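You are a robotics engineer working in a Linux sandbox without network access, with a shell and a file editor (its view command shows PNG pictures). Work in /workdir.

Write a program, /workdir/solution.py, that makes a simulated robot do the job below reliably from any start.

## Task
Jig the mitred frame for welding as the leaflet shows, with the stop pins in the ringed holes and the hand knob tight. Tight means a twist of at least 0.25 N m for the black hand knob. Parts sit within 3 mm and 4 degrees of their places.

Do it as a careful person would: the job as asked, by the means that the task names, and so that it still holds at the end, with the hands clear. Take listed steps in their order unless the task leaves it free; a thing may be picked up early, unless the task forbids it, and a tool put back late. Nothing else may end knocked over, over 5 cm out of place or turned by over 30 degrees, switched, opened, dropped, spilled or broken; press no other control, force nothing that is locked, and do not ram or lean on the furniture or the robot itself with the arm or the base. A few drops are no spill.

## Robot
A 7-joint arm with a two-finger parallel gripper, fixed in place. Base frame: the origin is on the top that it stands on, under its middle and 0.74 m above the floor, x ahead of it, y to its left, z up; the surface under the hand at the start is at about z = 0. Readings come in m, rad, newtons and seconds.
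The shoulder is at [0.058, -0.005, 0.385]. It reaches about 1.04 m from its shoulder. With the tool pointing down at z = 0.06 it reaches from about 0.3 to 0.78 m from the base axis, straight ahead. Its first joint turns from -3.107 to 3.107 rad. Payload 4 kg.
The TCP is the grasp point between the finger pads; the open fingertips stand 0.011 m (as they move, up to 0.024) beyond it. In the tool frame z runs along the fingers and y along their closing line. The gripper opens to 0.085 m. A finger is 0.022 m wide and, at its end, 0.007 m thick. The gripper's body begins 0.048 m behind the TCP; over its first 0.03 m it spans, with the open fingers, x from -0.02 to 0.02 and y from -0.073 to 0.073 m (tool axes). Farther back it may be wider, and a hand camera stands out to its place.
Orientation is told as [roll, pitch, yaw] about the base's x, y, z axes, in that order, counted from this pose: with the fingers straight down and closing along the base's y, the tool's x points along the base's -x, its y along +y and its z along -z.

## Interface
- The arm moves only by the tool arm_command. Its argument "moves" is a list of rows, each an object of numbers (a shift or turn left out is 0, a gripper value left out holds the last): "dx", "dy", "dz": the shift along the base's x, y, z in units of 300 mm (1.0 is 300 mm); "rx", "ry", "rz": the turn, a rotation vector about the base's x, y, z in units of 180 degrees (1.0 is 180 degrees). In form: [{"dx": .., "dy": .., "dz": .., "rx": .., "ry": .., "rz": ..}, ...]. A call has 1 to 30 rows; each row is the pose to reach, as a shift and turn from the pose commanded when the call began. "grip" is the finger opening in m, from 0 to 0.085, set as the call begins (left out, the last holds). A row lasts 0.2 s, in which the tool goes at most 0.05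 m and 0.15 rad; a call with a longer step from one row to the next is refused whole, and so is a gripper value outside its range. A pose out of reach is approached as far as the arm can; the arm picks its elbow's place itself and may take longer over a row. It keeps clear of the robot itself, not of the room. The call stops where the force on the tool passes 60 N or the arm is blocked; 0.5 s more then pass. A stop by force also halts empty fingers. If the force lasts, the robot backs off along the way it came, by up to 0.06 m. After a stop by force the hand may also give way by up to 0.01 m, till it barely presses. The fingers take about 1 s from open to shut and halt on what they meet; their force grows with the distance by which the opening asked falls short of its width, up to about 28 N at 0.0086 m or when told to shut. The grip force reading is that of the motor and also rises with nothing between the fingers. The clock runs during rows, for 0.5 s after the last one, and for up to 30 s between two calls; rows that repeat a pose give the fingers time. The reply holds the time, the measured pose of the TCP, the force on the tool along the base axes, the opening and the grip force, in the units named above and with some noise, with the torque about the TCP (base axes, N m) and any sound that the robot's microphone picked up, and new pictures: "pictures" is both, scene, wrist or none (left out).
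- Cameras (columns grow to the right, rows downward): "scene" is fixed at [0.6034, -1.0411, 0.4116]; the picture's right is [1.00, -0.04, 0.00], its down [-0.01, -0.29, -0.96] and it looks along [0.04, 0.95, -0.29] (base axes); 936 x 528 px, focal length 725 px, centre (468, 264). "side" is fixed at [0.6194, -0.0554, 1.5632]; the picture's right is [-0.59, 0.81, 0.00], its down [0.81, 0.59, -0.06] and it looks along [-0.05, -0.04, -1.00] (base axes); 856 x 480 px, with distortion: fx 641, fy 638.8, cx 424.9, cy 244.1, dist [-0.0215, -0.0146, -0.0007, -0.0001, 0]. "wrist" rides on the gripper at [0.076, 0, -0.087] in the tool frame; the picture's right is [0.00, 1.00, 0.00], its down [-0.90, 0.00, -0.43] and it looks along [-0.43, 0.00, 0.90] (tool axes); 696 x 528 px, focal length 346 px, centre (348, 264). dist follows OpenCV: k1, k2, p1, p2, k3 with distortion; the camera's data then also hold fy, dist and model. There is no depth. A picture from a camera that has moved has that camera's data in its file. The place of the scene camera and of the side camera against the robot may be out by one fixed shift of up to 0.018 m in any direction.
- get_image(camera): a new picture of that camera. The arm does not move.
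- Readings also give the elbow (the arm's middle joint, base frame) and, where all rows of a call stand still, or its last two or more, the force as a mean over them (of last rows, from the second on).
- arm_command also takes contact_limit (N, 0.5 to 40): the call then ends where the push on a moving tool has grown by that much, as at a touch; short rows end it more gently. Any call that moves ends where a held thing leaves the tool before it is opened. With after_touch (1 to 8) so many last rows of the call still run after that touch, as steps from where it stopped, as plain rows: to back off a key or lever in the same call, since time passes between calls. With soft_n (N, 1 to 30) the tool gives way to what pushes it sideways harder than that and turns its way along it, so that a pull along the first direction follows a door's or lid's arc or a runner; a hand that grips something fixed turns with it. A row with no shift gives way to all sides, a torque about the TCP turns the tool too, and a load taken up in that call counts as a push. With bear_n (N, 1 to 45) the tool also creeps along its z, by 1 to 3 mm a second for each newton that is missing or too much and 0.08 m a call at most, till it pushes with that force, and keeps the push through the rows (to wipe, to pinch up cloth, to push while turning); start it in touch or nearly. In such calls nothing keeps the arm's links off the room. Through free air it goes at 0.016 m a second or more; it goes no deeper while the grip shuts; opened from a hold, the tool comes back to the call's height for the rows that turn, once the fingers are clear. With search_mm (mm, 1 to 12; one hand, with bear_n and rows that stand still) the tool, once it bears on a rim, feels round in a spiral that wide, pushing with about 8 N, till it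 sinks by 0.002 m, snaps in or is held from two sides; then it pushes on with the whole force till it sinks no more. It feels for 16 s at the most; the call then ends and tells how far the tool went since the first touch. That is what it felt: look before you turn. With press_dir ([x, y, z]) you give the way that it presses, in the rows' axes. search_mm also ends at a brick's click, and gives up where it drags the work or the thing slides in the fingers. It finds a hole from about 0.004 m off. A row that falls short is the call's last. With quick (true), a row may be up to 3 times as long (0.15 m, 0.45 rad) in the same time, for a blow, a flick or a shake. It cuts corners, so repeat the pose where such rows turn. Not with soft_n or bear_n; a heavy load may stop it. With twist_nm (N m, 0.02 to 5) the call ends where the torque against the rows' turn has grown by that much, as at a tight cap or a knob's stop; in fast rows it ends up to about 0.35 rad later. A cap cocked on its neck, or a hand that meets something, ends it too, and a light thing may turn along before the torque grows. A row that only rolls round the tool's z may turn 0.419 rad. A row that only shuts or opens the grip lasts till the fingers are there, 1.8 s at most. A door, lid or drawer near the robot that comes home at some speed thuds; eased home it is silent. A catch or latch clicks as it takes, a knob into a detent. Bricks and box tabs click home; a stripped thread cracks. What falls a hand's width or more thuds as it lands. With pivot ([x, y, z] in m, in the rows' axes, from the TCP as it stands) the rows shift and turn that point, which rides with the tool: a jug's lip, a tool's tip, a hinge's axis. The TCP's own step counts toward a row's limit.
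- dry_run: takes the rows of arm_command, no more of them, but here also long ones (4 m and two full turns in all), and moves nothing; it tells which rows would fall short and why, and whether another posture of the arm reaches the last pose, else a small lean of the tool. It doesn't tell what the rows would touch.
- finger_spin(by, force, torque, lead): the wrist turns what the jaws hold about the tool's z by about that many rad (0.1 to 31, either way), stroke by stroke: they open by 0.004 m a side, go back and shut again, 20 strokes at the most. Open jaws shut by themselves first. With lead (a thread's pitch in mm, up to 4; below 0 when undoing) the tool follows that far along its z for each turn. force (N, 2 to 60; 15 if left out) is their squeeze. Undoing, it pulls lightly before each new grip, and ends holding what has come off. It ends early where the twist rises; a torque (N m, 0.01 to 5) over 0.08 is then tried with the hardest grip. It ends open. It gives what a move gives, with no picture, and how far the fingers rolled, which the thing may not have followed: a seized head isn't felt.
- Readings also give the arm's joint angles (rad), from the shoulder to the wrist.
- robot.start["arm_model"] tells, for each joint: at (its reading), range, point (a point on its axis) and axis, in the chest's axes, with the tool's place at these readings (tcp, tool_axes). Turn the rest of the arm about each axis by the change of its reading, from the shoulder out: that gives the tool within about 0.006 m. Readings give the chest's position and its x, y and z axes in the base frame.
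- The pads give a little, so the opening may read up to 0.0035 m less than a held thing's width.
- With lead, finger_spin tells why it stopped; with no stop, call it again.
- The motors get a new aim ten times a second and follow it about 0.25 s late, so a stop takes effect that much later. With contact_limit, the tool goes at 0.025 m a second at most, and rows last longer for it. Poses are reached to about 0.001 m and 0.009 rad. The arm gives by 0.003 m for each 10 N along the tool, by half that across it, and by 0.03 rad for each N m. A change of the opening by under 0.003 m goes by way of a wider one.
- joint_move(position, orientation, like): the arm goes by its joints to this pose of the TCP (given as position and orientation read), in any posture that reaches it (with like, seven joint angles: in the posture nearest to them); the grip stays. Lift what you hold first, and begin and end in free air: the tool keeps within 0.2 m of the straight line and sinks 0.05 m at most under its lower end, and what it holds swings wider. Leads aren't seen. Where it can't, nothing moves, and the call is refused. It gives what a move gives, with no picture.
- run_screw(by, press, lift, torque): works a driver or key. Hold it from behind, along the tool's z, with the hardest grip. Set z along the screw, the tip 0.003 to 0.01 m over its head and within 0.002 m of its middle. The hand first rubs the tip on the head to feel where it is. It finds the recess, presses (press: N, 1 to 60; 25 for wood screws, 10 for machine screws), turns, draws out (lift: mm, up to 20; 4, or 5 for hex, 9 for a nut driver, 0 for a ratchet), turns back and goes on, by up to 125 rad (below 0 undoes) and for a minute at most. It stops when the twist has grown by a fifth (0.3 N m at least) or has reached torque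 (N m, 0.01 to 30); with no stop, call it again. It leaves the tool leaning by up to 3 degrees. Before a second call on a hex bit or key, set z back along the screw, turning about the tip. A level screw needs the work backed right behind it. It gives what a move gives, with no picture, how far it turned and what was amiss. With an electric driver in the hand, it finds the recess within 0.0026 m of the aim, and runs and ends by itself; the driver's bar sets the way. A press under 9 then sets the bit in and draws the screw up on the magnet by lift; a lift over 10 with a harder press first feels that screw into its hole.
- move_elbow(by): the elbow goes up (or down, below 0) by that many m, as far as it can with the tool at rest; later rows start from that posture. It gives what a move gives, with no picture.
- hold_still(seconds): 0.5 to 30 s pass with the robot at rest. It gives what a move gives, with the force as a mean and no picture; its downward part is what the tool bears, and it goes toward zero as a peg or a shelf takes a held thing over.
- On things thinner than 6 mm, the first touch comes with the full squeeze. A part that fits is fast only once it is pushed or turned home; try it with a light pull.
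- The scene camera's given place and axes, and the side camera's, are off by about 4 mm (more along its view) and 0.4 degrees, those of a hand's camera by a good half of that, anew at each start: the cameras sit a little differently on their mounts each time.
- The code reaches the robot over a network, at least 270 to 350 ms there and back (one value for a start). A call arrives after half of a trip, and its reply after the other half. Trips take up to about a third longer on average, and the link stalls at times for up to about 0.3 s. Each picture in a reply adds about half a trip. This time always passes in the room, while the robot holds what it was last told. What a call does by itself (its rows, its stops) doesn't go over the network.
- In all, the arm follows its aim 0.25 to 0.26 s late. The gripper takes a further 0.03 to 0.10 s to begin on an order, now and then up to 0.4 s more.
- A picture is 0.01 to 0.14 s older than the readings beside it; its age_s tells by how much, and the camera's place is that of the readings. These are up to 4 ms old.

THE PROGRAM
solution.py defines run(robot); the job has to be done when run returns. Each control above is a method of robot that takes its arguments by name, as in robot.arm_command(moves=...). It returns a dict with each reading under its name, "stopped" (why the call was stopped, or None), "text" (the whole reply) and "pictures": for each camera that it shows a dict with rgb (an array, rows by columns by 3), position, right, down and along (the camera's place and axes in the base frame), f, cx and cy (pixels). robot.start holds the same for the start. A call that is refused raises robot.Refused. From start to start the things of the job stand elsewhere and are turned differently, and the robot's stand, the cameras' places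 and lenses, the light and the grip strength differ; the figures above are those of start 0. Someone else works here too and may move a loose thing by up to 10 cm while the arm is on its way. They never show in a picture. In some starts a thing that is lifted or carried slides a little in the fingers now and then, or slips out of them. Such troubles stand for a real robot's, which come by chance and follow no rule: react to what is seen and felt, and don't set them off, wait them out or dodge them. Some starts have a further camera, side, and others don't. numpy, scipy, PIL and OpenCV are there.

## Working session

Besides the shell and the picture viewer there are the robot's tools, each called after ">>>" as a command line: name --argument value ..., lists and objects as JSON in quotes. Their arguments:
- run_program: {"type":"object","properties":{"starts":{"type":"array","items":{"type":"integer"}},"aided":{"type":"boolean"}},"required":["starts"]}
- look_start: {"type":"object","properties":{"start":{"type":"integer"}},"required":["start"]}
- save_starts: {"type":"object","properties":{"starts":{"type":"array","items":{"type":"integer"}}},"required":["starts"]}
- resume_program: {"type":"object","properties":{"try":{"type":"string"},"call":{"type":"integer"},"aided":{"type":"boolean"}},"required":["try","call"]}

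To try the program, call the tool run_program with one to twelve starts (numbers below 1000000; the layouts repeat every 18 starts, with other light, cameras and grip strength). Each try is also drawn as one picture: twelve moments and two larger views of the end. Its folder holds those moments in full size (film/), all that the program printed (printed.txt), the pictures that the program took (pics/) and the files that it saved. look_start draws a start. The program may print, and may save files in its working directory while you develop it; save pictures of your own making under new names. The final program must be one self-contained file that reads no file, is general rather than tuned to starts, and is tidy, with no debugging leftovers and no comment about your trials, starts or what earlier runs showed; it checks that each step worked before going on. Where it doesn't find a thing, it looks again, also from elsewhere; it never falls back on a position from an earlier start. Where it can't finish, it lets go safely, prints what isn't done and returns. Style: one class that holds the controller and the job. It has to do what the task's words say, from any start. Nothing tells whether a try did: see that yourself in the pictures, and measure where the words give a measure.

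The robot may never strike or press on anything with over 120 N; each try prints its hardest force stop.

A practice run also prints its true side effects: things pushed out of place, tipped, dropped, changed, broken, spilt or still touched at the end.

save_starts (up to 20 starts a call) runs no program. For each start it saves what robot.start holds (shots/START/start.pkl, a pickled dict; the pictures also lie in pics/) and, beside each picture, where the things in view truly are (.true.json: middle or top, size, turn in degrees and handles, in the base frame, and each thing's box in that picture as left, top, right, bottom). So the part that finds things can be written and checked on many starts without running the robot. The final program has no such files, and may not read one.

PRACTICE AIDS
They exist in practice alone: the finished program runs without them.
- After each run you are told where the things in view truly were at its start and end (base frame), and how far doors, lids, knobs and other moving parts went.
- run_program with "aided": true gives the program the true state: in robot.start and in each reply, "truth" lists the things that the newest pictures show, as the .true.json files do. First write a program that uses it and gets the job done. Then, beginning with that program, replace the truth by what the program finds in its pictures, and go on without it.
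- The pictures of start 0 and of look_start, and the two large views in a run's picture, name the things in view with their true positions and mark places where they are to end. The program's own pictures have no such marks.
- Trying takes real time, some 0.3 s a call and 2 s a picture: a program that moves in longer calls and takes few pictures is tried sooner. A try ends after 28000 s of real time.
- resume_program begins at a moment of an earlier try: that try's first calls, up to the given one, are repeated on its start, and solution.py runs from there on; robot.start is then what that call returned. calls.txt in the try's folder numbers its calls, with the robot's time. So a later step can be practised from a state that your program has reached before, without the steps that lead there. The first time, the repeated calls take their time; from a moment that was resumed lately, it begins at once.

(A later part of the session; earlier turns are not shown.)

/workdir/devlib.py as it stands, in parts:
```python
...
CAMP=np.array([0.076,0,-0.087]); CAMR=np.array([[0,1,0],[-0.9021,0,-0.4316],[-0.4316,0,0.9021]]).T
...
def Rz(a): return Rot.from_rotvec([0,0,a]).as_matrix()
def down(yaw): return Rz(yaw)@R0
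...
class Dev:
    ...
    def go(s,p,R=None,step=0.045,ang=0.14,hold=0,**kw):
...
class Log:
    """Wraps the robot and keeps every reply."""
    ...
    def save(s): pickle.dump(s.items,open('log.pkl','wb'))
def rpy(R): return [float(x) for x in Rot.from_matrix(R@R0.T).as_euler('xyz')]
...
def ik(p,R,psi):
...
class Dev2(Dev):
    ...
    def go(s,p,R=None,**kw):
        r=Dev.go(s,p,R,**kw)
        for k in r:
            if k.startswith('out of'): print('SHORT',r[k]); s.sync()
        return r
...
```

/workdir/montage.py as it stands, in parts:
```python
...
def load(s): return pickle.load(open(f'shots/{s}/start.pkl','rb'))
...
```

View /workdir/tmp/m.jpg

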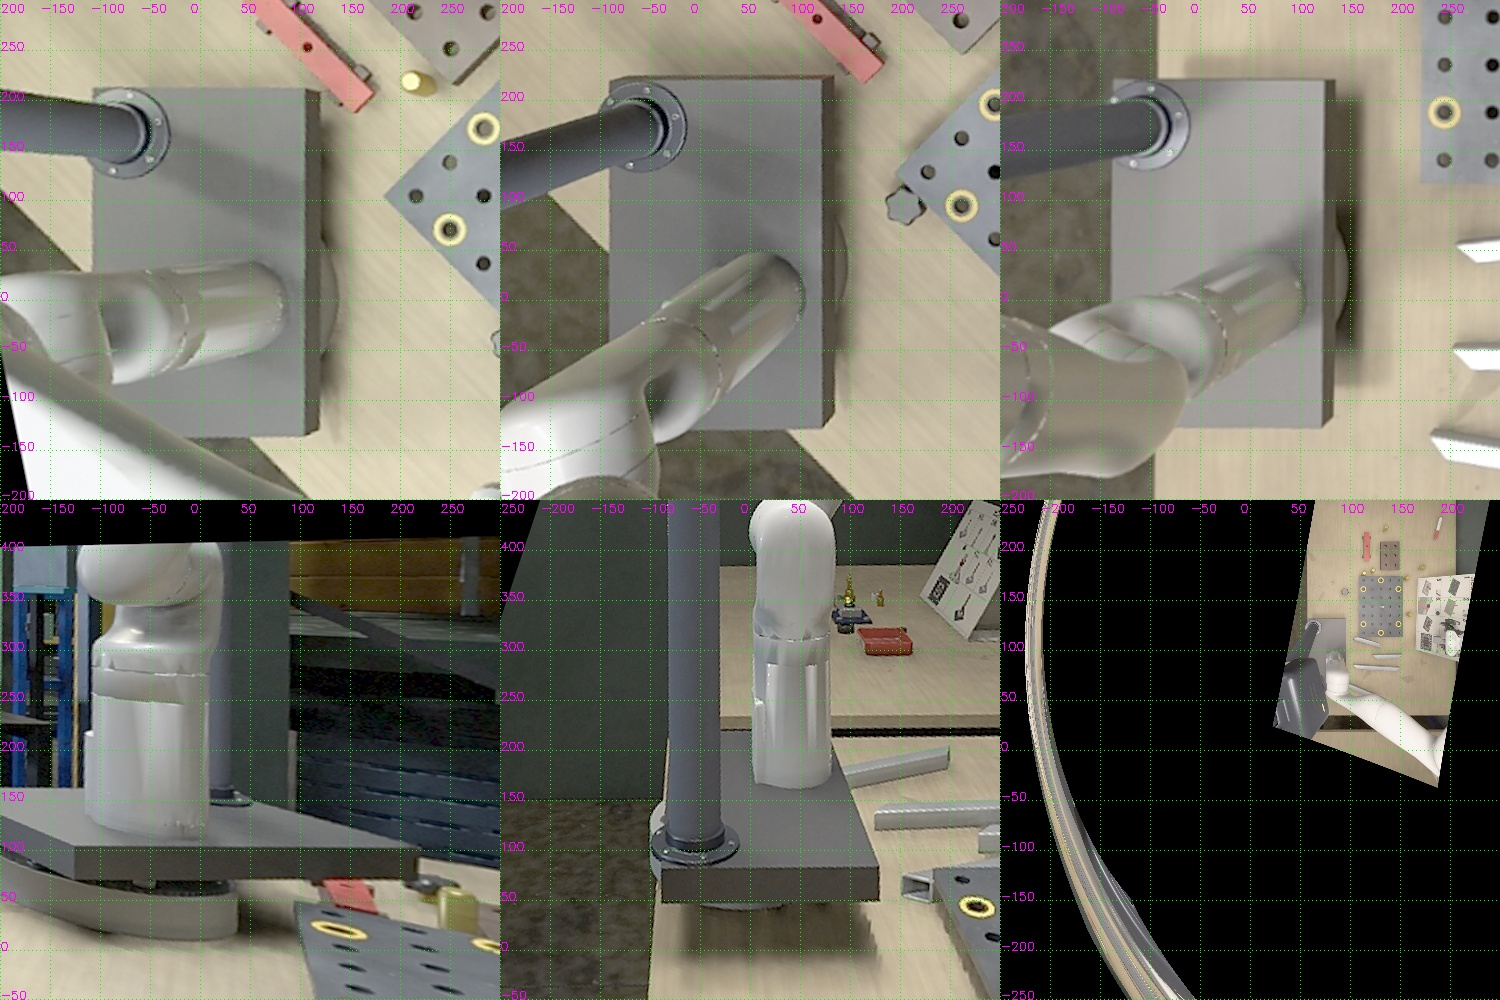

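```bash
cd /workdir; ls; cat devlib.py; cat truth.py; cat mont.py; ls runs
```

```text
__pycache__
devlib.py
exp1.py
mont.py
montage.py
pics
runs
shots
solution.py
start0
tmp
truth.py
import numpy as np, cv2, time
from scipy.spatial.transform import Rotation as Rot
R0=np.diag([-1.,1,-1])
CAMP=np.array([0.076,0,-0.087]); CAMR=np.array([[0,1,0],[-0.9021,0,-0.4316],[-0.4316,0,0.9021]]).T
def unit(v): v=np.array(v,float); return v/np.linalg.norm(v)
def Rz(a): return Rot.from_rotvec([0,0,a]).as_matrix()
def down(yaw): return Rz(yaw)@R0
def pose_of(r): return np.array(r['position']), Rot.from_euler('xyz',r['orientation']).as_matrix()@R0
class Dev:
    def __init__(s,robot):
        s.robot=robot; s.r=robot.start; s.p,s.R=pose_of(s.r)
    def rows(s,p,R,step=0.045,ang=0.14):
        d=np.array(p)-s.p; rv=Rot.from_matrix(R@s.R.T).as_rotvec()
        n=max(1,int(np.ceil(max(np.linalg.norm(d)/step,np.linalg.norm(rv)/ang))))
        return d,rv,n
    def row(s,d,rv): return dict(zip(('dx','dy','dz','rx','ry','rz'),[float(x) for x in np.r_[d/0.3,rv/np.pi]]))
    def go(s,p,R=None,step=0.045,ang=0.14,hold=0,**kw):
        R=s.R if R is None else R
        while True:
            d,rv,n=s.rows(p,R,step,ang); m=min(n,30-hold)
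            rows=[s.row(d*i/n,rv*i/n) for i in range(1,m+1)]; rows+=rows[-1:]*hold
            k=dict(kw)
            if m<n: k.pop('pictures',None)
            s.r=s.robot.arm_command(moves=rows,**k)
            s.p=s.p+d*m/n; s.R=Rot.from_rotvec(rv*m/n).as_matrix()@s.R
            if s.r['stopped']:
                s.p,s.R=pose_of(s.r); return s.r
            if m==n: return s.r
    def campose(s,c,target,up=None):
        z=unit(np.array(target)-c)
        up=np.array([0,0,1.]) if up is None else np.array(up,float)
        x=unit(np.cross(z,up)); y=np.cross(z,x)
        return np.c_[x,y,z]
    def look(s,c,target,imgdown):
        c=np.array(c,float); z=unit(np.array(target)-c); y=np.array(imgdown,float); y=unit(y-z*(y@z)); x=np.cross(y,z)
        R=np.c_[x,y,z]@CAMR.T
        return c-R@CAMP,R
    def err(s):
        p,R=pose_of(s.r); return ((p-s.p)*1000).round(1), (Rot.from_matrix(R@s.R.T).as_rotvec()*1000).round(1)

import pickle
class Log:
    """Wraps the robot and keeps every reply."""
    def __init__(s,robot):
        s._r=robot; s.start=robot.start; s.Refused=robot.Refused; s.items=[('start',{},robot.start)]
    def __getattr__(s,n):
        f=getattr(s._r,n)
        def g(**kw):
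            r=f(**kw); s.items.append((n,kw,r)); return r
        return g
    def save(s): pickle.dump(s.items,open('log.pkl','wb'))
def rpy(R): return [float(x) for x in Rot.from_matrix(R@R0.T).as_euler('xyz')]
def proj(p,X):
    X=np.asarray(X,float); C=np.c_[p['right'],p['down'],p['along']]; c=(X-p['position'])@C
    return np.stack([p['cx']+p['f']*c[...,0]/c[...,2],p['cy']+p['f']*c[...,1]/c[...,2]],-1)
def corr(p,d):
    C=np.c_[p['right'],p['down'],p['along']]; q=dict(p); q['position']=p['position']+C@d[:3]; C=C@Rot.from_rotvec(d[3:]).as_matrix()
    q['right'],q['down'],q['along']=C.T; return q
def back(p,uv,z):
    uv=np.asarray(uv,float); C=np.c_[p['right'],p['down'],p['along']]
    d=np.stack([(uv[...,0]-p['cx'])/p['f'],(uv[...,1]-p['cy'])/p['f'],np.ones(uv.shape[:-1])],-1)@C.T
    return p['position']+d*((z-p['position'][2])/d[...,2])[...,None]
def rect(pic,o,ex,ey,xr,yr,res=0.0002,grid=10,gamma=0.7):
    a=np.arange(xr[0]/1000,xr[1]/1000,res); b=np.arange(yr[1]/1000,yr[0]/1000,-res)
    A,B=np.meshgrid(a,b); X=np.array(o)+A[...,None]*np.array(ex)+B[...,None]*np.array(ey)
    uv=proj(pic,X).astype(np.float32)
    im=cv2.remap(pic['rgb'][...,::-1].copy(),uv[...,0],uv[...,1],cv2.INTER_CUBIC)
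    im=(255*(im/255.)**gamma).astype(np.uint8)
    for v in range(-(-xr[0]//grid)*grid,xr[1],grid):
        x=int(round((v-xr[0])/1000/res)); im[::4,x]=(0,255,0); cv2.putText(im,str(v),(x-10,12),0,0.4,(255,0,255),1)
    for v in range(-(-yr[0]//grid)*grid,yr[1],grid):
        y=min(im.shape[0]-1,int(round((yr[1]-v)/1000/res))); im[y,::4]=(0,255,0); cv2.putText(im,str(v),(0,y),0,0.4,(255,0,255),1)
    return im
def _rz(a):
    c,s=np.cos(a),np.sin(a); o=np.zeros_like(a); return np.stack([c,-s,o,s,c,o,o,o,o+1],-1).reshape(a.shape+(3,3))
def _ry(a):
    c,s=np.cos(a),np.sin(a); o=np.zeros_like(a); return np.stack([c,o,s,o,o+1,o,-s,o,c],-1).reshape(a.shape+(3,3))
SH=np.array([0.06,0,0.385]); L1,L2,L3=0.4212,0.3144,0.3095
LIM=np.array([[-3.05433, 3.05433], [-2.19911, 2.19911], [-3.05433, 3.05433], [0.03491, 2.53073], [-3.05433, 3.05433], [-2.04204, 2.04204], [-3.05433, 3.05433]])
def wrap(a): return (a+np.pi)%(2*np.pi)-np.pi
def ik(p,R,psi):
    psi=np.atleast_1d(np.array(psi,float)); w=np.array(p)-L3*R[:,2]-SH; d=np.linalg.norm(w)
    if d>L1+L2-0.002: return np.zeros((0,7))
    u=w/d; a=(L1**2-L2**2+d*d)/(2*d); h=np.sqrt(L1**2-a*a); up=unit(np.array([0,0,1])-u*u[2]); side=np.cross(up,u)
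    e=a*u+h*(np.cos(psi)[:,None]*up+np.sin(psi)[:,None]*side)
    q1=np.arctan2(e[:,1],e[:,0]); q2=np.arccos(e[:,2]/L1); A=_rz(q1)@_ry(q2)
    f=np.einsum('nji,nj->ni',A,w-e); q3=-np.arctan2(f[:,1],f[:,0]); q4=np.arccos(np.clip(f[:,2]/L2,-1,1))
    M=np.swapaxes(A@_rz(-q3)@_ry(q4),1,2)@R@np.diag([-1.,-1,1])
    q5=-np.arctan2(M[:,1,2],M[:,0,2]); q6=np.arccos(np.clip(M[:,2,2],-1,1)); q7=-np.arctan2(M[:,2,1],-M[:,2,0])
    return np.r_[np.c_[q1,q2,q3,q4,q5,q6,q7],np.c_[q1,q2,q3,q4,wrap(q5+np.pi),-q6,wrap(q7+np.pi)]]
def margin(q): return np.minimum(q-LIM[:,0],LIM[:,1]-q).min(-1)
class Dev2(Dev):
    def sync(s): s.p,s.R=pose_of(s.r)
    def go(s,p,R=None,**kw):
        r=Dev.go(s,p,R,**kw)
        for k in r:
            if k.startswith('out of'): print('SHORT',r[k]); s.sync()
        return r
    def jm(s,p,R,psis=np.radians(np.arange(-60,61,10))):
        q=ik(p,R,psis); c=np.minimum(margin(q),0.5)-0.1*np.abs(np.r_[psis,psis])-0.02*np.abs(q-s.r['joint angles']).sum(1); q=q[np.argmax(c)]
        t=s.r['time_s']
        s.r=s.robot.joint_move(position=[float(x) for x in p],orientation=rpy(R),like=[float(x) for x in q]); s.p,s.R=np.array(p,float),R
        print('jm',round(s.r['time_s']-t,1),s.err(),q.round(2),s.r['joint angles'],s.r['stopped'])
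    def show(s,tag=''):
        r=s.r; print(tag,r['time_s'],*s.err(),'F',r['contact_force'],'T',r['ft_torque'],'w',r['width'],r['finger_force'],{k:str(v)[:150] for k,v in r.items() if k not in ('text','time_s','position','orientation','contact_force','ft_torque','width','finger_force','elbow','truth','pictures','arm_model','stopped') and not k.startswith(('joint','chest'))})
def settle(d,p,R,tol=0.0004,n=5,verbose=False):
    p=np.array(p,float)
    for i in range(n):
        pm,Rm=pose_of(d.r); e=p-pm; er=Rot.from_matrix(R@Rm.T).as_rotvec()
        if verbose: print('  settle',(e*1000).round(1),(er*1000).round(1))
        if np.linalg.norm(e)<tol and np.linalg.norm(er)<0.005: return
        d.go(d.p+e,Rot.from_rotvec(er).as_matrix()@d.R,hold=1)
import json,glob,numpy as np
def things(s):
    out=[]
    for f in sorted(glob.glob(f'/workdir/shots/{s}/pics/*.true.json')):
        for t in json.load(open(f))['things']:
            if not any(o['name']==t['name'] and o['centre']==t['centre'] for o in out): out.append(t)
    return sorted(out,key=lambda t:t['name'])
if __name__=='__main__':
  for s in range(18):
    print('--',s)
    d={}
    for t in things(s):
        c=t['centre']
        d.setdefault(t['name'],[]).append(f"({c[0]:.2f},{c[1]:.2f},{c[2]:.3f} r{np.hypot(*c[:2]):.2f}"+(f" y{t['yaw']:.0f}" if 'pin' not in t['name'] and 'knob' not in t['name'] else '')+(f" T{t['tilt']}" if t['tilt'] else '')+")")
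    print(' | '.join(k.split()[-1 if 'tube' not in k else 0]+':'+''.join(v) for k,v in d.items()))
import sys,cv2,numpy as np
def mont(files,out,cols=2,scale=1.0):
    ims=[cv2.imread(f) if isinstance(f,str) else f for f in files]
    ims=[cv2.resize(i,None,fx=scale,fy=scale,interpolation=cv2.INTER_AREA if scale<1 else cv2.INTER_CUBIC) for i in ims]
    h=max(i.shape[0] for i in ims); w=max(i.shape[1] for i in ims); rows=-(-len(ims)//cols)
    c=np.zeros((rows*h,cols*w,3),np.uint8)
    for k,i in enumerate(ims):
        y,x=k//cols*h,k%cols*w; c[y:y+i.shape[0],x:x+i.shape[1]]=i
        if isinstance(files[k],str): cv2.putText(c,files[k].split('/')[-1][:-4],(x+4,y+16),0,0.5,(0,255,255),1)
    cv2.imwrite(out,c)
if __name__=='__main__':
    mont(sys.argv[3:],'/workdir/tmp/m.jpg',int(sys.argv[1]),float(sys.argv[2]))
002_start1
003_start0
004_start1
005_start1
006_start1
007_start1
008_start1
009_start0
009_start4
009_start5
009_start7
```

View /workdir/start0/pics/000_scene.png

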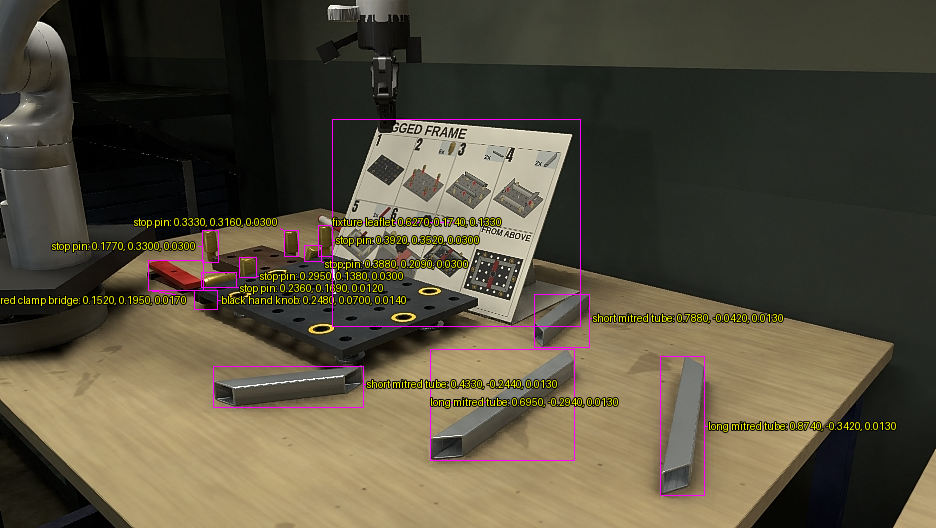

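```bash
cd /workdir; cat solution.py; cat exp1.py
```

```text
import sys,os; sys.path.insert(0,'/workdir')
from devlib import *
np.set_printoptions(suppress=True,linewidth=200)
def run(robot):
    robot=Log(robot); d=Dev2(robot); t0=time.time()
    def view(az,r,tilt,z=0.46):
        R=Rz(np.radians(az))@Rot.from_rotvec([0,-np.radians(tilt),0]).as_matrix()@down(np.pi)
        c=np.array([0.06,0,z])+Rz(np.radians(az))@[r,0,0]; p=c-R@CAMP
        d.jm(p,R,np.array([0.])); d.go(d.p,pictures='wrist')
    try:
        d.go([d.p[0],d.p[1],0.37])
        a=np.degrees(np.arctan2(d.p[1],d.p[0]-0.06))
        d.jm([0.06+0.4*np.cos(np.radians(a)),0.4*np.sin(np.radians(a)),0.38],down(np.radians(a)+np.pi),np.array([0.]))
        for az in (0,30,60,90):
            if az>a-30 : d.jm([0.06+0.4*np.cos(np.radians(az)),0.4*np.sin(np.radians(az)),0.38],down(np.radians(az)+np.pi),np.array([0.]))
        for az in (90,60,30,0,-30,-60,-90): view(az,0.52,35)
        for az in (-80,-40,0,40,80): view(az,0.29,20)
    finally: robot.save(); print('real',time.time()-t0)
import pickle
from devlib import *
from scipy.optimize import least_squares
from scipy.ndimage import map_coordinates
L=pickle.load(open('runs/004_start1/log.pkl','rb'))
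am=L[0][2]['arm_model']
def fk(q):
    R=np.eye(3); t=np.zeros(3)
    for qi,a,pt,ax in zip(q,am['at'],am['point'],am['axis']):
        M=Rot.from_rotvec(unit(ax)*(qi-a)).as_matrix(); pt=np.array(pt)
        t=t+R@(pt-M@pt); R=R@M
    return R@am['tcp']+t+L[0][2]['chest position'], R@np.array(am['tool_axes']).T
for n,kw,r in L[::3]:
    p,R=pose_of(r); p2,R2=fk(r['joint angles']); print(((p2-p)*1000).round(1),(Rot.from_matrix(R2@R.T).as_rotvec()*1000).round(1), (R.T@(r['pictures']['wrist']['position']-p)*1000).round(2) if 'wrist' in r['pictures'] else '')
RINGS=np.array([[-.1,-.1],[.1,-.1],[.15,0],[.1,.1],[-.1,.1],[-.15,0]])
def corr(p,d):
    C=np.c_[p['right'],p['down'],p['along']]; q=dict(p); q['position']=p['position']+C@d[:3]; C=C@Rot.from_rotvec(d[3:]).as_matrix()
    q['right'],q['down'],q['along']=C.T; return q
def back(p,uv,z):
    uv=np.asarray(uv,float); C=np.c_[p['right'],p['down'],p['along']]
    d=np.stack([(uv[...,0]-p['cx'])/p['f'],(uv[...,1]-p['cy'])/p['f'],np.ones(uv.shape[:-1])],-1)@C.T
    return p['position']+d*((z-p['position'][2])/d[...,2])[...,None]
views=[L[i][2]['pictures']['wrist'] for i in (11,12,13,14,15,18,21,24)]
obs=[]
for k,p in enumerate(views):
    im=p['rgb'].astype(float); y=(im[...,0]+im[...,1])/2-im[...,2]
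    m=(y>100).astype(np.uint8)
    cs,h=cv2.findContours(m,cv2.RETR_CCOMP,cv2.CHAIN_APPROX_NONE)
    for c,hh in zip(cs,h[0]):
        if hh[3]>=0 and cv2.contourArea(c)>80:
            X=back(p,c[:,0,:],0.045); cen=X.mean(0)
            rr=[]
            for it in range(3):
                a=np.linspace(0,2*np.pi,60,endpoint=False); n=np.c_[np.cos(a),np.sin(a),0*a]; s=np.arange(0.014,0.022,0.0001)
                uv=proj(p,cen+n[:,None]*s[None,:,None]); v=map_coordinates(y,[uv[...,1],uv[...,0]],order=1)
                g=np.maximum(-np.diff(v,axis=1),0)**2; r=(g*(s[1:]+s[:-1])/2).sum(1)/(g.sum(1)+1e-9)
                sol=np.linalg.lstsq(np.c_[n[:,:2],np.ones(60)],r,rcond=None); cen[:2]+=sol[0][:2]
            if sol[1][0]/60<0.0003**2: obs.append((k,proj(p,cen),cen,sol[0][2]))
P=np.array([o[2] for o in obs]); 
def ring(x,i): return np.r_[x[:2]+Rz(x[3])[:2,:2]@RINGS[i]*x[10],x[2]]
x=np.r_[0.45,0,0.045,np.radians(-45),np.zeros(6),1]
x[:2]=(P[:,:2].max(0)+P[:,:2].min(0))/2
ids=[np.argmin([np.linalg.norm(ring(x,i)-o[2]) for i in range(6)]) for o in obs]
def res(x): return np.concatenate([proj(corr(views[o[0]],x[4:10]),ring(x,i))-o[1] for o,i in zip(obs,ids)]+[x[4:7]/0.003*0.1,x[7:10]/0.004*0.1])
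s=least_squares(res,x,x_scale=1e-3); print((s.x*1000).round(2)); print(res(s.x).round(2)); print([o[0] for o in obs],[round(o[3]*1000,2) for o in obs])
print(np.sqrt(np.diag(np.linalg.inv(s.jac.T@s.jac)))*0.2*1000)
pickle.dump(s.x,open('tmp/cal1.pkl','wb'))
```

```bash
cd /workdir; python3 truth.py; python3 - <<'E'
import pickle
s=pickle.load(open('shots/0/start.pkl','rb'))
print(s.keys()); print(s['arm_model']); print({k:v for k,v in s['pictures']['wrist'].items() if k!='rgb'})
for i in range(18):
    s=pickle.load(open(f'shots/{i}/start.pkl','rb')); print(i,s['position'],s['orientation'],s['joint angles'],list(s['pictures']),s['chest position'], s['pictures']['wrist']['f'],s['pictures']['wrist']['rgb'].shape, 'dist' in s['pictures']['wrist'])
E
cat shots/0/pics/000_scene.true.json | head -60
```

```text
-- 0
knob:(0.25,0.07,0.014 r0.26) | leaflet:(0.63,0.17,0.133 r0.65 y-43) | long:(0.69,-0.29,0.013 r0.75 y50)(0.87,-0.34,0.013 r0.94 y67) | bridge:(0.15,0.20,0.017 r0.25 y-50) | short:(0.43,-0.24,0.013 r0.50 y11)(0.79,-0.04,0.013 r0.79 y-123) | pin:(0.24,0.17,0.012 r0.29 T90)(0.39,0.35,0.030 r0.53)(0.18,0.33,0.030 r0.37)(0.39,0.21,0.030 r0.44 T23)(0.33,0.32,0.030 r0.46)(0.29,0.14,0.030 r0.33)
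-- 1
knob:(0.39,-0.14,0.014 r0.41) | long:(0.69,-0.28,0.013 r0.75 y47)(0.83,-0.27,0.013 r0.88 y56) | bridge:(0.15,0.20,0.017 r0.25 y-45) | short:(0.61,-0.16,0.013 r0.63 y55)(0.72,-0.15,0.013 r0.74 y56) | pin:(0.48,0.26,0.030 r0.55)(0.39,0.37,0.030 r0.54)(0.13,0.31,0.030 r0.34)(0.56,0.10,0.030 r0.56)(0.29,-0.11,0.030 r0.31)(0.39,0.21,0.030 r0.44)
-- 2
knob:(0.38,-0.14,0.014 r0.40) | leaflet:(0.68,0.23,0.133 r0.71 y-52) | long:(0.71,-0.26,0.013 r0.76 y45)(0.86,-0.30,0.013 r0.91 y6) | pen:(0.38,0.57,0.009 r0.68 y-60) | bridge:(0.16,0.20,0.017 r0.25 y-45) | short:(0.60,0.07,0.013 r0.60 y-45)(0.62,-0.21,0.013 r0.66 y-121) | pin:(0.35,0.18,0.031 r0.39 T7)(0.34,0.30,0.030 r0.45)(0.24,0.08,0.030 r0.26)(0.51,0.16,0.030 r0.54)(0.19,0.34,0.030 r0.38)(0.28,0.40,0.030 r0.48)
-- 3
knob:(0.19,0.47,0.014 r0.51) | leaflet:(0.63,0.31,0.133 r0.70 y-47) | long:(0.70,-0.03,0.013 r0.71 y-129)(0.84,-0.13,0.013 r0.85 y-169) | bridge:(0.09,0.27,0.017 r0.28 y-45) | short:(0.42,-0.18,0.013 r0.46 y-154)(0.57,-0.30,0.013 r0.64 y153) | pin:(0.35,0.30,0.030 r0.46)(0.31,0.34,0.030 r0.46)(0.40,0.45,0.030 r0.60)(0.31,0.48,0.030 r0.57)(0.44,0.29,0.030 r0.53)(0.34,0.40,0.030 r0.53)
-- 4
knob:(0.12,0.36,0.014 r0.38) | leaflet:(0.64,0.23,0.133 r0.68 y-92) | long:(0.30,-0.08,0.013 r0.32 y-3)(0.20,-0.21,0.013 r0.29 y157) | bridge:(0.25,0.63,0.017 r0.68 y-90) | short:(0.26,0.07,0.013 r0.27 y164)(0.37,-0.01,0.013 r0.37 y1) | pin:(0.56,0.50,0.030 r0.76)(0.35,0.73,0.030 r0.81)(0.49,0.23,0.030 r0.54)(0.23,0.47,0.030 r0.52)(0.28,0.49,0.030 r0.56)(0.47,0.44,0.030 r0.65)
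-- 5
knob:(0.01,0.37,0.014 r0.37) | leaflet:(0.59,0.23,0.133 r0.64 y-40) | long:(0.64,-0.12,0.013 r0.65 y43)(0.69,-0.27,0.013 r0.74 y68) | bridge:(0.01,0.27,0.017 r0.27 y-45) | short:(0.51,-0.03,0.013 r0.51 y45)(0.48,-0.14,0.013 r0.50 y57) | pin:(0.25,0.40,0.030 r0.47)(0.12,0.25,0.030 r0.28)(0.28,0.47,0.030 r0.55)(0.15,0.51,0.030 r0.53)(0.17,0.20,0.013 r0.27 T90)(0.32,0.37,0.030 r0.49)
-- 6
knob:(0.30,-0.04,0.014 r0.31) | leaflet:(0.61,0.22,0.133 r0.65 y-45) | long:(0.67,-0.15,0.013 r0.69 y48)(0.69,-0.29,0.013 r0.75 y40) | bridge:(0.09,0.27,0.017 r0.28 y-45) | short:(0.54,-0.04,0.013 r0.54 y44)(0.56,-0.14,0.013 r0.58 y52) | pin:(0.34,0.32,0.030 r0.47)(0.38,0.37,0.030 r0.53)(0.06,0.37,0.030 r0.37)(0.21,0.23,0.030 r0.31)(0.10,0.40,0.013 r0.42 T90)(0.15,0.48,0.030 r0.51)
-- 7
knob:(0.17,-0.06,0.014 r0.18) | leaflet:(0.57,-0.31,0.133 r0.65 y-86) | long:(0.29,-0.63,0.013 r0.69 y1)(0.17,-0.73,0.013 r0.75 y-17) | bridge:(0.20,0.08,0.017 r0.22 y-90) | short:(0.30,-0.47,0.013 r0.56 y14)(0.38,-0.58,0.013 r0.70 y-179) | pin:(0.30,0.17,0.012 r0.35 T90)(0.35,0.12,0.030 r0.37)(0.43,-0.13,0.030 r0.45)(0.44,-0.01,0.030 r0.44)(0.42,-0.22,0.030 r0.47)(0.48,0.07,0.030 r0.48)
-- 8
knob:(0.41,0.64,0.014 r0.76) | leaflet:(0.64,0.16,0.133 r0.66 y-94) | long:(0.38,-0.17,0.013 r0.42 y2)(0.20,-0.27,0.013 r0.33 y179) | bridge:(0.25,0.53,0.017 r0.59 y-90) | short:(0.23,-0.04,0.013 r0.24 y-26)(0.37,-0.12,0.013 r0.39 y-3) | pin:(0.36,0.37,0.030 r0.51)(0.50,0.41,0.030 r0.65)(0.59,0.55,0.030 r0.81)(0.47,0.29,0.030 r0.55)(0.48,0.48,0.030 r0.68)(0.19,0.32,0.030 r0.37)
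-- 9
knob:(0.18,0.07,0.014 r0.19) | long:(0.63,-0.17,0.013 r0.66 y46)(0.75,-0.19,0.013 r0.78 y-133) | bridge:(0.09,0.27,0.017 r0.28 y-45) | short:(0.52,-0.10,0.013 r0.53 y58)(0.53,-0.20,0.013 r0.57 y41) | pin:(0.38,0.35,0.030 r0.51)(0.36,0.42,0.030 r0.55)(0.51,0.18,0.030 r0.54)(0.24,0.34,0.034 r0.42)(0.33,0.29,0.030 r0.44 T23)(0.27,0.43,0.030 r0.50)
-- 10
knob:(0.48,0.61,0.014 r0.78) | long:(0.36,-0.08,0.013 r0.37 y0)(0.34,-0.20,0.013 r0.39 y-9) | bridge:(0.25,0.63,0.017 r0.68 y-90) | short:(0.32,0.04,0.013 r0.32 y7)(0.42,-0.02,0.013 r0.42 y5) | pin:(0.23,0.49,0.030 r0.55)(0.32,0.53,0.030 r0.62)(0.47,0.24,0.030 r0.53)(0.18,0.70,0.030 r0.72)(0.39,0.48,0.030 r0.62)(0.43,0.77,0.030 r0.88)
-- 11
knob:(0.15,0.30,0.014 r0.34) | leaflet:(0.65,0.25,0.133 r0.70 y-45) | long:(0.75,-0.25,0.013 r0.79 y41)(0.88,-0.28,0.013 r0.92 y70) | bridge:(0.15,0.20,0.017 r0.25 y-45) | short:(0.56,-0.19,0.013 r0.59 y-147)(0.63,-0.22,0.013 r0.67 y55) | pin:(0.36,-0.13,0.030 r0.38)(0.39,0.40,0.030 r0.55)(0.53,0.17,0.030 r0.55)(0.38,0.27,0.030 r0.46)(0.27,0.38,0.030 r0.47)(0.28,0.13,0.012 r0.30 T90)
-- 12
knob:(0.47,0.14,0.014 r0.49) | leaflet:(0.64,-0.43,0.133 r0.77 y-86) | long:(0.20,-0.68,0.013 r0.71 y0)(0.30,-0.80,0.013 r0.85 y31) | bridge:(0.25,0.03,0.017 r0.25 y-90) | short:(0.24,-0.59,0.013 r0.64 y-11)(0.10,-0.45,0.013 r0.46 y-52) | pin:(0.52,0.01,0.030 r0.52)(0.49,-0.34,0.030 r0.60)(0.50,-0.07,0.030 r0.51)(0.32,0.12,0.030 r0.34)(0.48,-0.20,0.030 r0.52)(0.27,-0.09,0.030 r0.29)
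-- 13
knob:(0.35,-0.16,0.014 r0.39) | leaflet:(0.73,0.08,0.133 r0.74 y-54) | long:(0.72,-0.30,0.013 r0.78 y46)(0.87,-0.31,0.013 r0.92 y-156) | bridge:(0.19,0.16,0.017 r0.25 y-45) | short:(0.65,-0.16,0.013 r0.67 y25)(0.69,-0.25,0.013 r0.74 y39) | pin:(0.27,0.24,0.034 r0.36)(0.38,0.14,0.030 r0.41)(0.23,0.31,0.030 r0.38)(0.48,0.39,0.030 r0.61)(0.31,-0.11,0.030 r0.33)(0.43,0.29,0.030 r0.52)
-- 14
knob:(0.13,0.44,0.014 r0.46) | leaflet:(0.65,0.27,0.133 r0.70 y-46) | long:(0.65,-0.16,0.013 r0.67 y48)(0.76,-0.17,0.013 r0.78 y37) | bridge:(0.09,0.27,0.017 r0.28 y-45) | short:(0.58,-0.06,0.013 r0.58 y58)(0.55,-0.18,0.013 r0.58 y48) | pin:(0.35,0.35,0.030 r0.50)(0.37,0.30,0.030 r0.48)(0.23,-0.06,0.030 r0.23)(0.43,0.23,0.030 r0.49)(0.52,0.15,0.030 r0.54)(0.27,0.38,0.030 r0.46)
-- 15
knob:(0.19,0.03,0.014 r0.19) | leaflet:(0.63,0.28,0.133 r0.69 y-48) | long:(0.58,-0.24,0.013 r0.63 y45)(0.69,-0.32,0.013 r0.75 y-129) | bridge:(0.09,0.27,0.017 r0.28 y-45) | short:(0.54,-0.10,0.013 r0.55 y29)(0.62,-0.12,0.013 r0.63 y47) | pin:(0.40,0.46,0.030 r0.61)(0.24,0.49,0.030 r0.55)(0.34,0.43,0.030 r0.55)(0.40,0.30,0.030 r0.50)(0.42,0.23,0.030 r0.48)(0.24,0.20,0.030 r0.32)
-- 16
knob:(0.24,0.01,0.014 r0.24) | leaflet:(0.67,0.24,0.133 r0.71 y-46) | long:(0.77,-0.15,0.013 r0.79 y41)(0.69,-0.33,0.013 r0.77 y37) | bridge:(0.15,0.20,0.017 r0.25 y-45) | short:(0.78,-0.40,0.013 r0.88 y66)(0.55,-0.20,0.013 r0.58 y-164) | pin:(0.46,0.24,0.030 r0.52)(0.56,0.15,0.030 r0.58)(0.40,0.40,0.030 r0.57)(0.38,0.33,0.030 r0.51)(0.24,0.38,0.030 r0.45)(0.32,0.33,0.030 r0.46)
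-- 17
knob:(0.35,0.42,0.014 r0.55) | leaflet:(0.63,0.28,0.133 r0.69 y-46) | long:(0.72,-0.20,0.013 r0.75 y51)(0.79,-0.33,0.013 r0.86 y-117) | bridge:(0.12,0.23,0.017 r0.26 y-46) | short:(0.67,-0.05,0.013 r0.67 y38)(0.52,-0.25,0.013 r0.57 y85) | pin:(0.26,0.44,0.030 r0.51)(0.35,0.29,0.030 r0.46)(0.49,0.20,0.030 r0.53)(0.10,0.34,0.030 r0.36)(0.24,0.18,0.030 r0.29)(0.56,0.14,0.030 r0.58)
dict_keys(['stopped', 'text', 'time_s', 'position', 'orientation', 'contact_force', 'ft_torque', 'width', 'finger_force', 'joint angles', 'elbow', 'chest position', 'chest axes', 'pictures', 'arm_model'])
{'at': [-0.44122, 0.74526, -1.01735, 1.53292, 0.65712, 1.23622, 2.46336], 'range': [[-3.05433, 3.05433], [-2.19911, 2.19911], [-3.05433, 3.05433], [0.03491, 2.53073], [-3.05433, 3.05433], [-2.04204, 2.04204], [-3.05433, 3.05433]], 'point': [[0.06, 0.0, -0.1283], [0.0577, -0.0049, 0.0], [0.184, -0.0715, 0.1546], [0.3108, -0.1277, 0.3129], [0.4619, 0.0006, 0.2482], [0.5397, 0.0635, 0.2134], [0.5396, 0.0637, 0.0459]], 'axis': [[0.0, 0.0, 1.0], [0.427, 0.9043, 0.0], [-0.6132, 0.2896, -0.7349], [-0.3409, 0.7423, 0.5769], [-0.7353, -0.5929, 0.3283], [-0.6277, 0.7785, 0.0], [-0.0001, -0.0001, 1.0]], 'slides': [False, False, False, False, False, False, False], 'tcp': [0.5396, 0.0637, -0.0961], 'tool_axes': [[-1.0, -0.0003, -0.0001], [-0.0003, 1.0, 0.0001], [0.0001, 0.0001, -1.0]]}
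{'position': array([0.4647, 0.0635, 0.3753]), 'right': array([-2.9e-03,  1.0e+00,  1.0e-04]), 'down': array([0.9021, 0.0027, 0.4316]), 'along': array([ 0.4316,  0.0014, -0.9021]), 'f': 346.4, 'cx': 348.0, 'cy': 264.0, 'age_s': 0.028}
0 [0.5397, 0.0637, 0.2886] [0.0, 0.0, 0.0] [-0.442, 0.745, -1.018, 1.532, 0.656, 1.236, 2.463] ['scene', 'wrist', 'side'] [0.0001, 0.0001, 0.3849] 346.4 (528, 696, 3) False
1 [0.32, -0.3147, 0.2824] [0.0, 0.0, 0.0] [-0.836, 0.374, 0.063, 1.826, -0.028, 0.944, -2.229] ['scene', 'wrist', 'side'] [0.0001, 0.0002, 0.3849] 346.4 (528, 696, 3) False
2 [0.3236, 0.2829, 0.3483] [0.0, 0.0, 0.0] [0.719, 0.251, -0.122, 1.765, 0.033, 1.127, 2.29] ['scene', 'wrist', 'side'] [-0.0, -0.0, 0.3847] 346.4 (528, 696, 3) False
3 [0.5362, -0.0878, 0.2812] [0.0, 0.0, 0.002] [0.339, 0.637, 0.859, 1.588, -0.515, 1.155, -2.506] ['scene', 'wrist', 'side'] [0.0, 0.0, 0.3847] 346.4 (528, 696, 3) False
4 [0.5251, 0.1675, 0.2991] [0.0, 0.0, 0.0] [-0.084, 0.642, -0.726, 1.482, 0.445, 1.185, 2.429] ['scene', 'wrist', 'side'] [0.0001, 0.0, 0.3847] 346.4 (528, 696, 3) False
5 [0.5004, -0.1304, 0.3404] [0.0, 0.0, 0.002] [0.335, 0.541, 0.993, 1.576, -0.468, 1.279, -2.412] ['scene', 'wrist', 'side'] [0.0001, -0.0, 0.3847] 346.4 (528, 696, 3) False
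6 [0.491, -0.1147, 0.3594] [0.0, 0.0, 0.0] [0.251, 0.424, 0.757, 1.576, -0.302, 1.262, -2.587] ['scene', 'wrist', 'side'] [0.0001, -0.0002, 0.3848] 346.4 (528, 696, 3) False
7 [0.2588, -0.3529, 0.2934] [0.0, 0.0, 0.0] [-0.974, 0.351, 0.113, 1.82, -0.047, 0.974, -2.033] ['scene', 'wrist', 'side'] [0.0001, 0.0001, 0.3848] 346.4 (528, 696, 3) False
8 [0.4856, -0.0362, 0.3677] [0.0, 0.0, 0.0] [0.775, 0.668, 1.492, 1.63, -0.67, 1.475, -2.37] ['scene', 'wrist', 'side'] [-0.0001, -0.0, 0.3848] 346.4 (528, 696, 3) False
9 [0.5264, -0.1349, 0.3245] [0.0, 0.0, 0.002] [0.236, 0.581, 0.855, 1.51, -0.452, 1.257, -2.461] ['scene', 'wrist', 'side'] [0.0001, 0.0001, 0.385] 346.4 (528, 696, 3) False
10 [0.2012, 0.4135, 0.3426] [0.0, 0.0, 0.0] [1.164, 0.367, -0.105, 1.62, 0.04, 1.159, 1.864] ['scene', 'wrist', 'side'] [-0.0001, -0.0001, 0.3846] 346.4 (528, 696, 3) False
11 [0.4719, 0.1334, 0.3754] [0.002, -0.002, 0.0] [-0.283, 0.466, -0.897, 1.545, 0.372, 1.311, 2.482] ['scene', 'wrist', 'side'] [0.0002, -0.0, 0.3848] 346.4 (528, 696, 3) False
12 [0.3955, -0.3117, 0.2842] [0.0, 0.0, 0.0] [-0.679, 0.469, 0.105, 1.658, -0.056, 1.016, -2.339] ['scene', 'wrist', 'side'] [0.0, 0.0001, 0.3849] 346.4 (528, 696, 3) False
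13 [0.5398, -0.0637, 0.33] [0.0, 0.0, 0.002] [0.407, 0.583, 0.895, 1.506, -0.466, 1.276, -2.597] ['scene', 'wrist', 'side'] [-0.0001, -0.0001, 0.3848] 346.4 (528, 696, 3) False
14 [0.4532, 0.2044, 0.2881] [0.0, 0.0, 0.0] [0.087, 0.506, -0.576, 1.686, 0.311, 1.042, 2.379] ['scene', 'wrist', 'side'] [0.0001, 0.0, 0.3847] 346.4 (528, 696, 3) False
15 [0.4132, 0.3568, 0.3415] [0.0, 0.0, 0.0] [0.702, 0.515, -0.14, 1.388, 0.073, 1.244, 2.295] ['scene', 'wrist', 'side'] [-0.0001, 0.0, 0.3848] 346.4 (528, 696, 3) False
16 [0.4875, 0.1465, 0.3143] [0.0, 0.0, 0.0] [-0.229, 0.579, -0.883, 1.604, 0.475, 1.185, 2.386] ['scene', 'wrist', 'side'] [-0.0002, -0.0002, 0.3847] 346.4 (528, 696, 3) False
17 [0.4165, 0.2161, 0.2803] [0.0, 0.0, 0.0] [0.225, 0.436, -0.442, 1.789, 0.222, 0.967, 2.386] ['scene', 'wrist', 'side'] [0.0, -0.0002, 0.3848] 346.4 (528, 696, 3) False
{"time_s": 0.0, "things": [{"name": "stop pin", "centre": [0.236, 0.169, 0.012], "size": [0.025, 0.025, 0.06], "yaw": 139.0, "tilt": 90, "foot_top_z": [-0.005, 0.03], "box": [201, 272, 236, 287]}, {"name": "stop pin", "centre": [0.392, 0.352, 0.03], "size": [0.025, 0.025, 0.06], "yaw": -159.0, "tilt": 0, "foot_top_z": [0.0, 0.06], "box": [318, 225, 332, 256]}, {"name": "stop pin", "centre": [0.177, 0.33, 0.03], "size": [0.025, 0.025, 0.06], "yaw": -170.0, "tilt": 0, "foot_top_z": [0.0, 0.06], "box": [202, 230, 218, 262]}, {"name": "stop pin", "centre": [0.388, 0.209, 0.03], "size": [0.025, 0.025, 0.06], "yaw": 148.0, "tilt": 23, "foot_top_z": [-0.003, 0.063], "box": [304, 245, 321, 261]}, {"name": "stop pin", "centre": [0.333, 0.316, 0.03], "size": [0.025, 0.025, 0.06], "yaw": -22.0, "tilt": 0, "foot_top_z": [0.0, 0.06], "box": [284, 230, 298, 256]}, {"name": "stop pin", "centre": [0.295, 0.138, 0.03], "size": [0.025, 0.025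, 0.06], "yaw": -113.0, "tilt": 0, "foot_top_z": [0.0, 0.06], "box": [239, 257, 256, 277]}, {"name": "long mitred tube", "centre": [0.695, -0.294, 0.013], "size": [0.273, 0.025, 0.025], "yaw": 50.0, "tilt": 0, "foot_top_z": [0.0, 0.025], "box": [430, 349, 574, 460]}, {"name": "long mitred tube", "centre": [0.874, -0.342, 0.013], "size": [0.273, 0.025, 0.025], "yaw": 67.0, "tilt": 0, "foot_top_z": [0.0, 0.025], "box": [660, 356, 704, 495]}, {"name": "short mitred tube", "centre": [0.433, -0.244, 0.013], "size": [0.173, 0.025, 0.025], "yaw": 11.0, "tilt": 0, "foot_top_z": [0.0, 0.025], "box": [213, 366, 363, 407]}, {"name": "short mitred tube", "centre": [0.788, -0.042, 0.013], "size": [0.173, 0.025, 0.025], "yaw": -123.0, "tilt": 0, "foot_top_z": [0.0, 0.025], "box": [534, 294, 589, 347]}, {"name": "red clamp bridge", "centre": [0.152, 0.195, 0.017], "size": [0.168, 0.03, 0.01], "yaw": -50.0, "tilt": 0, "foot_top_z": [0.012, 0.022], "box": [148, 260, 203, 290]}, {"name": "black hand knob", "centre": [0.248, 0.07, 0.014], "size": [0.041, 0.043, 0.028], "yaw": -15.0, "tilt": 0, "foot_top_z": [0.0, 0.028], "box": [194, 290, 217, 309]}, {"name": "fixture leaflet", "centre": [0.627, 0.174, 0.133], "size": [0.42, 0.193, 0.265], "yaw": -43.0, "tilt": 0, "foot_top_z": [0.0, 0.265], "box": [332, 119, 580, 326]}]}
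```

```bash
cd /workdir; cat > solution.py <<'E'
import sys,os; sys.path.insert(0,'/workdir')
from devlib import *
np.set_printoptions(suppress=True,linewidth=200)
def run(robot):
    robot=Log(robot); d=Dev2(robot); t0=time.time()
    def view(az,r,tilt,z=0.46):
        R=Rz(np.radians(az))@Rot.from_rotvec([0,-np.radians(tilt),0]).as_matrix()@down(np.pi)
        c=np.array([0.06,0,z])+Rz(np.radians(az))@[r,0,0]; p=c-R@CAMP
        q=ik(p,R,0.)[0]
        try: r=robot.joint_move(position=[float(x) for x in p],orientation=rpy(R),like=[float(x) for x in q])
        except robot.Refused as e: print('refused',az,r,tilt,e); return
        if r['stopped']: print(r['stopped'])
        robot.get_image(camera='wrist')
    try:
        d.go([d.p[0],d.p[1],0.38],grip=0.0)
        s=1 if d.p[1]>0 else -1
        for az in (60,20,-20,-60): view(s*az,0.42,3)
        for az in (-66,-33,0,33,66): view(s*az,0.52,35)
    finally: robot.save(); print('real',round(time.time()-t0),robot.items[-1][2]['time_s'])
E
```

```text
(no output)
```

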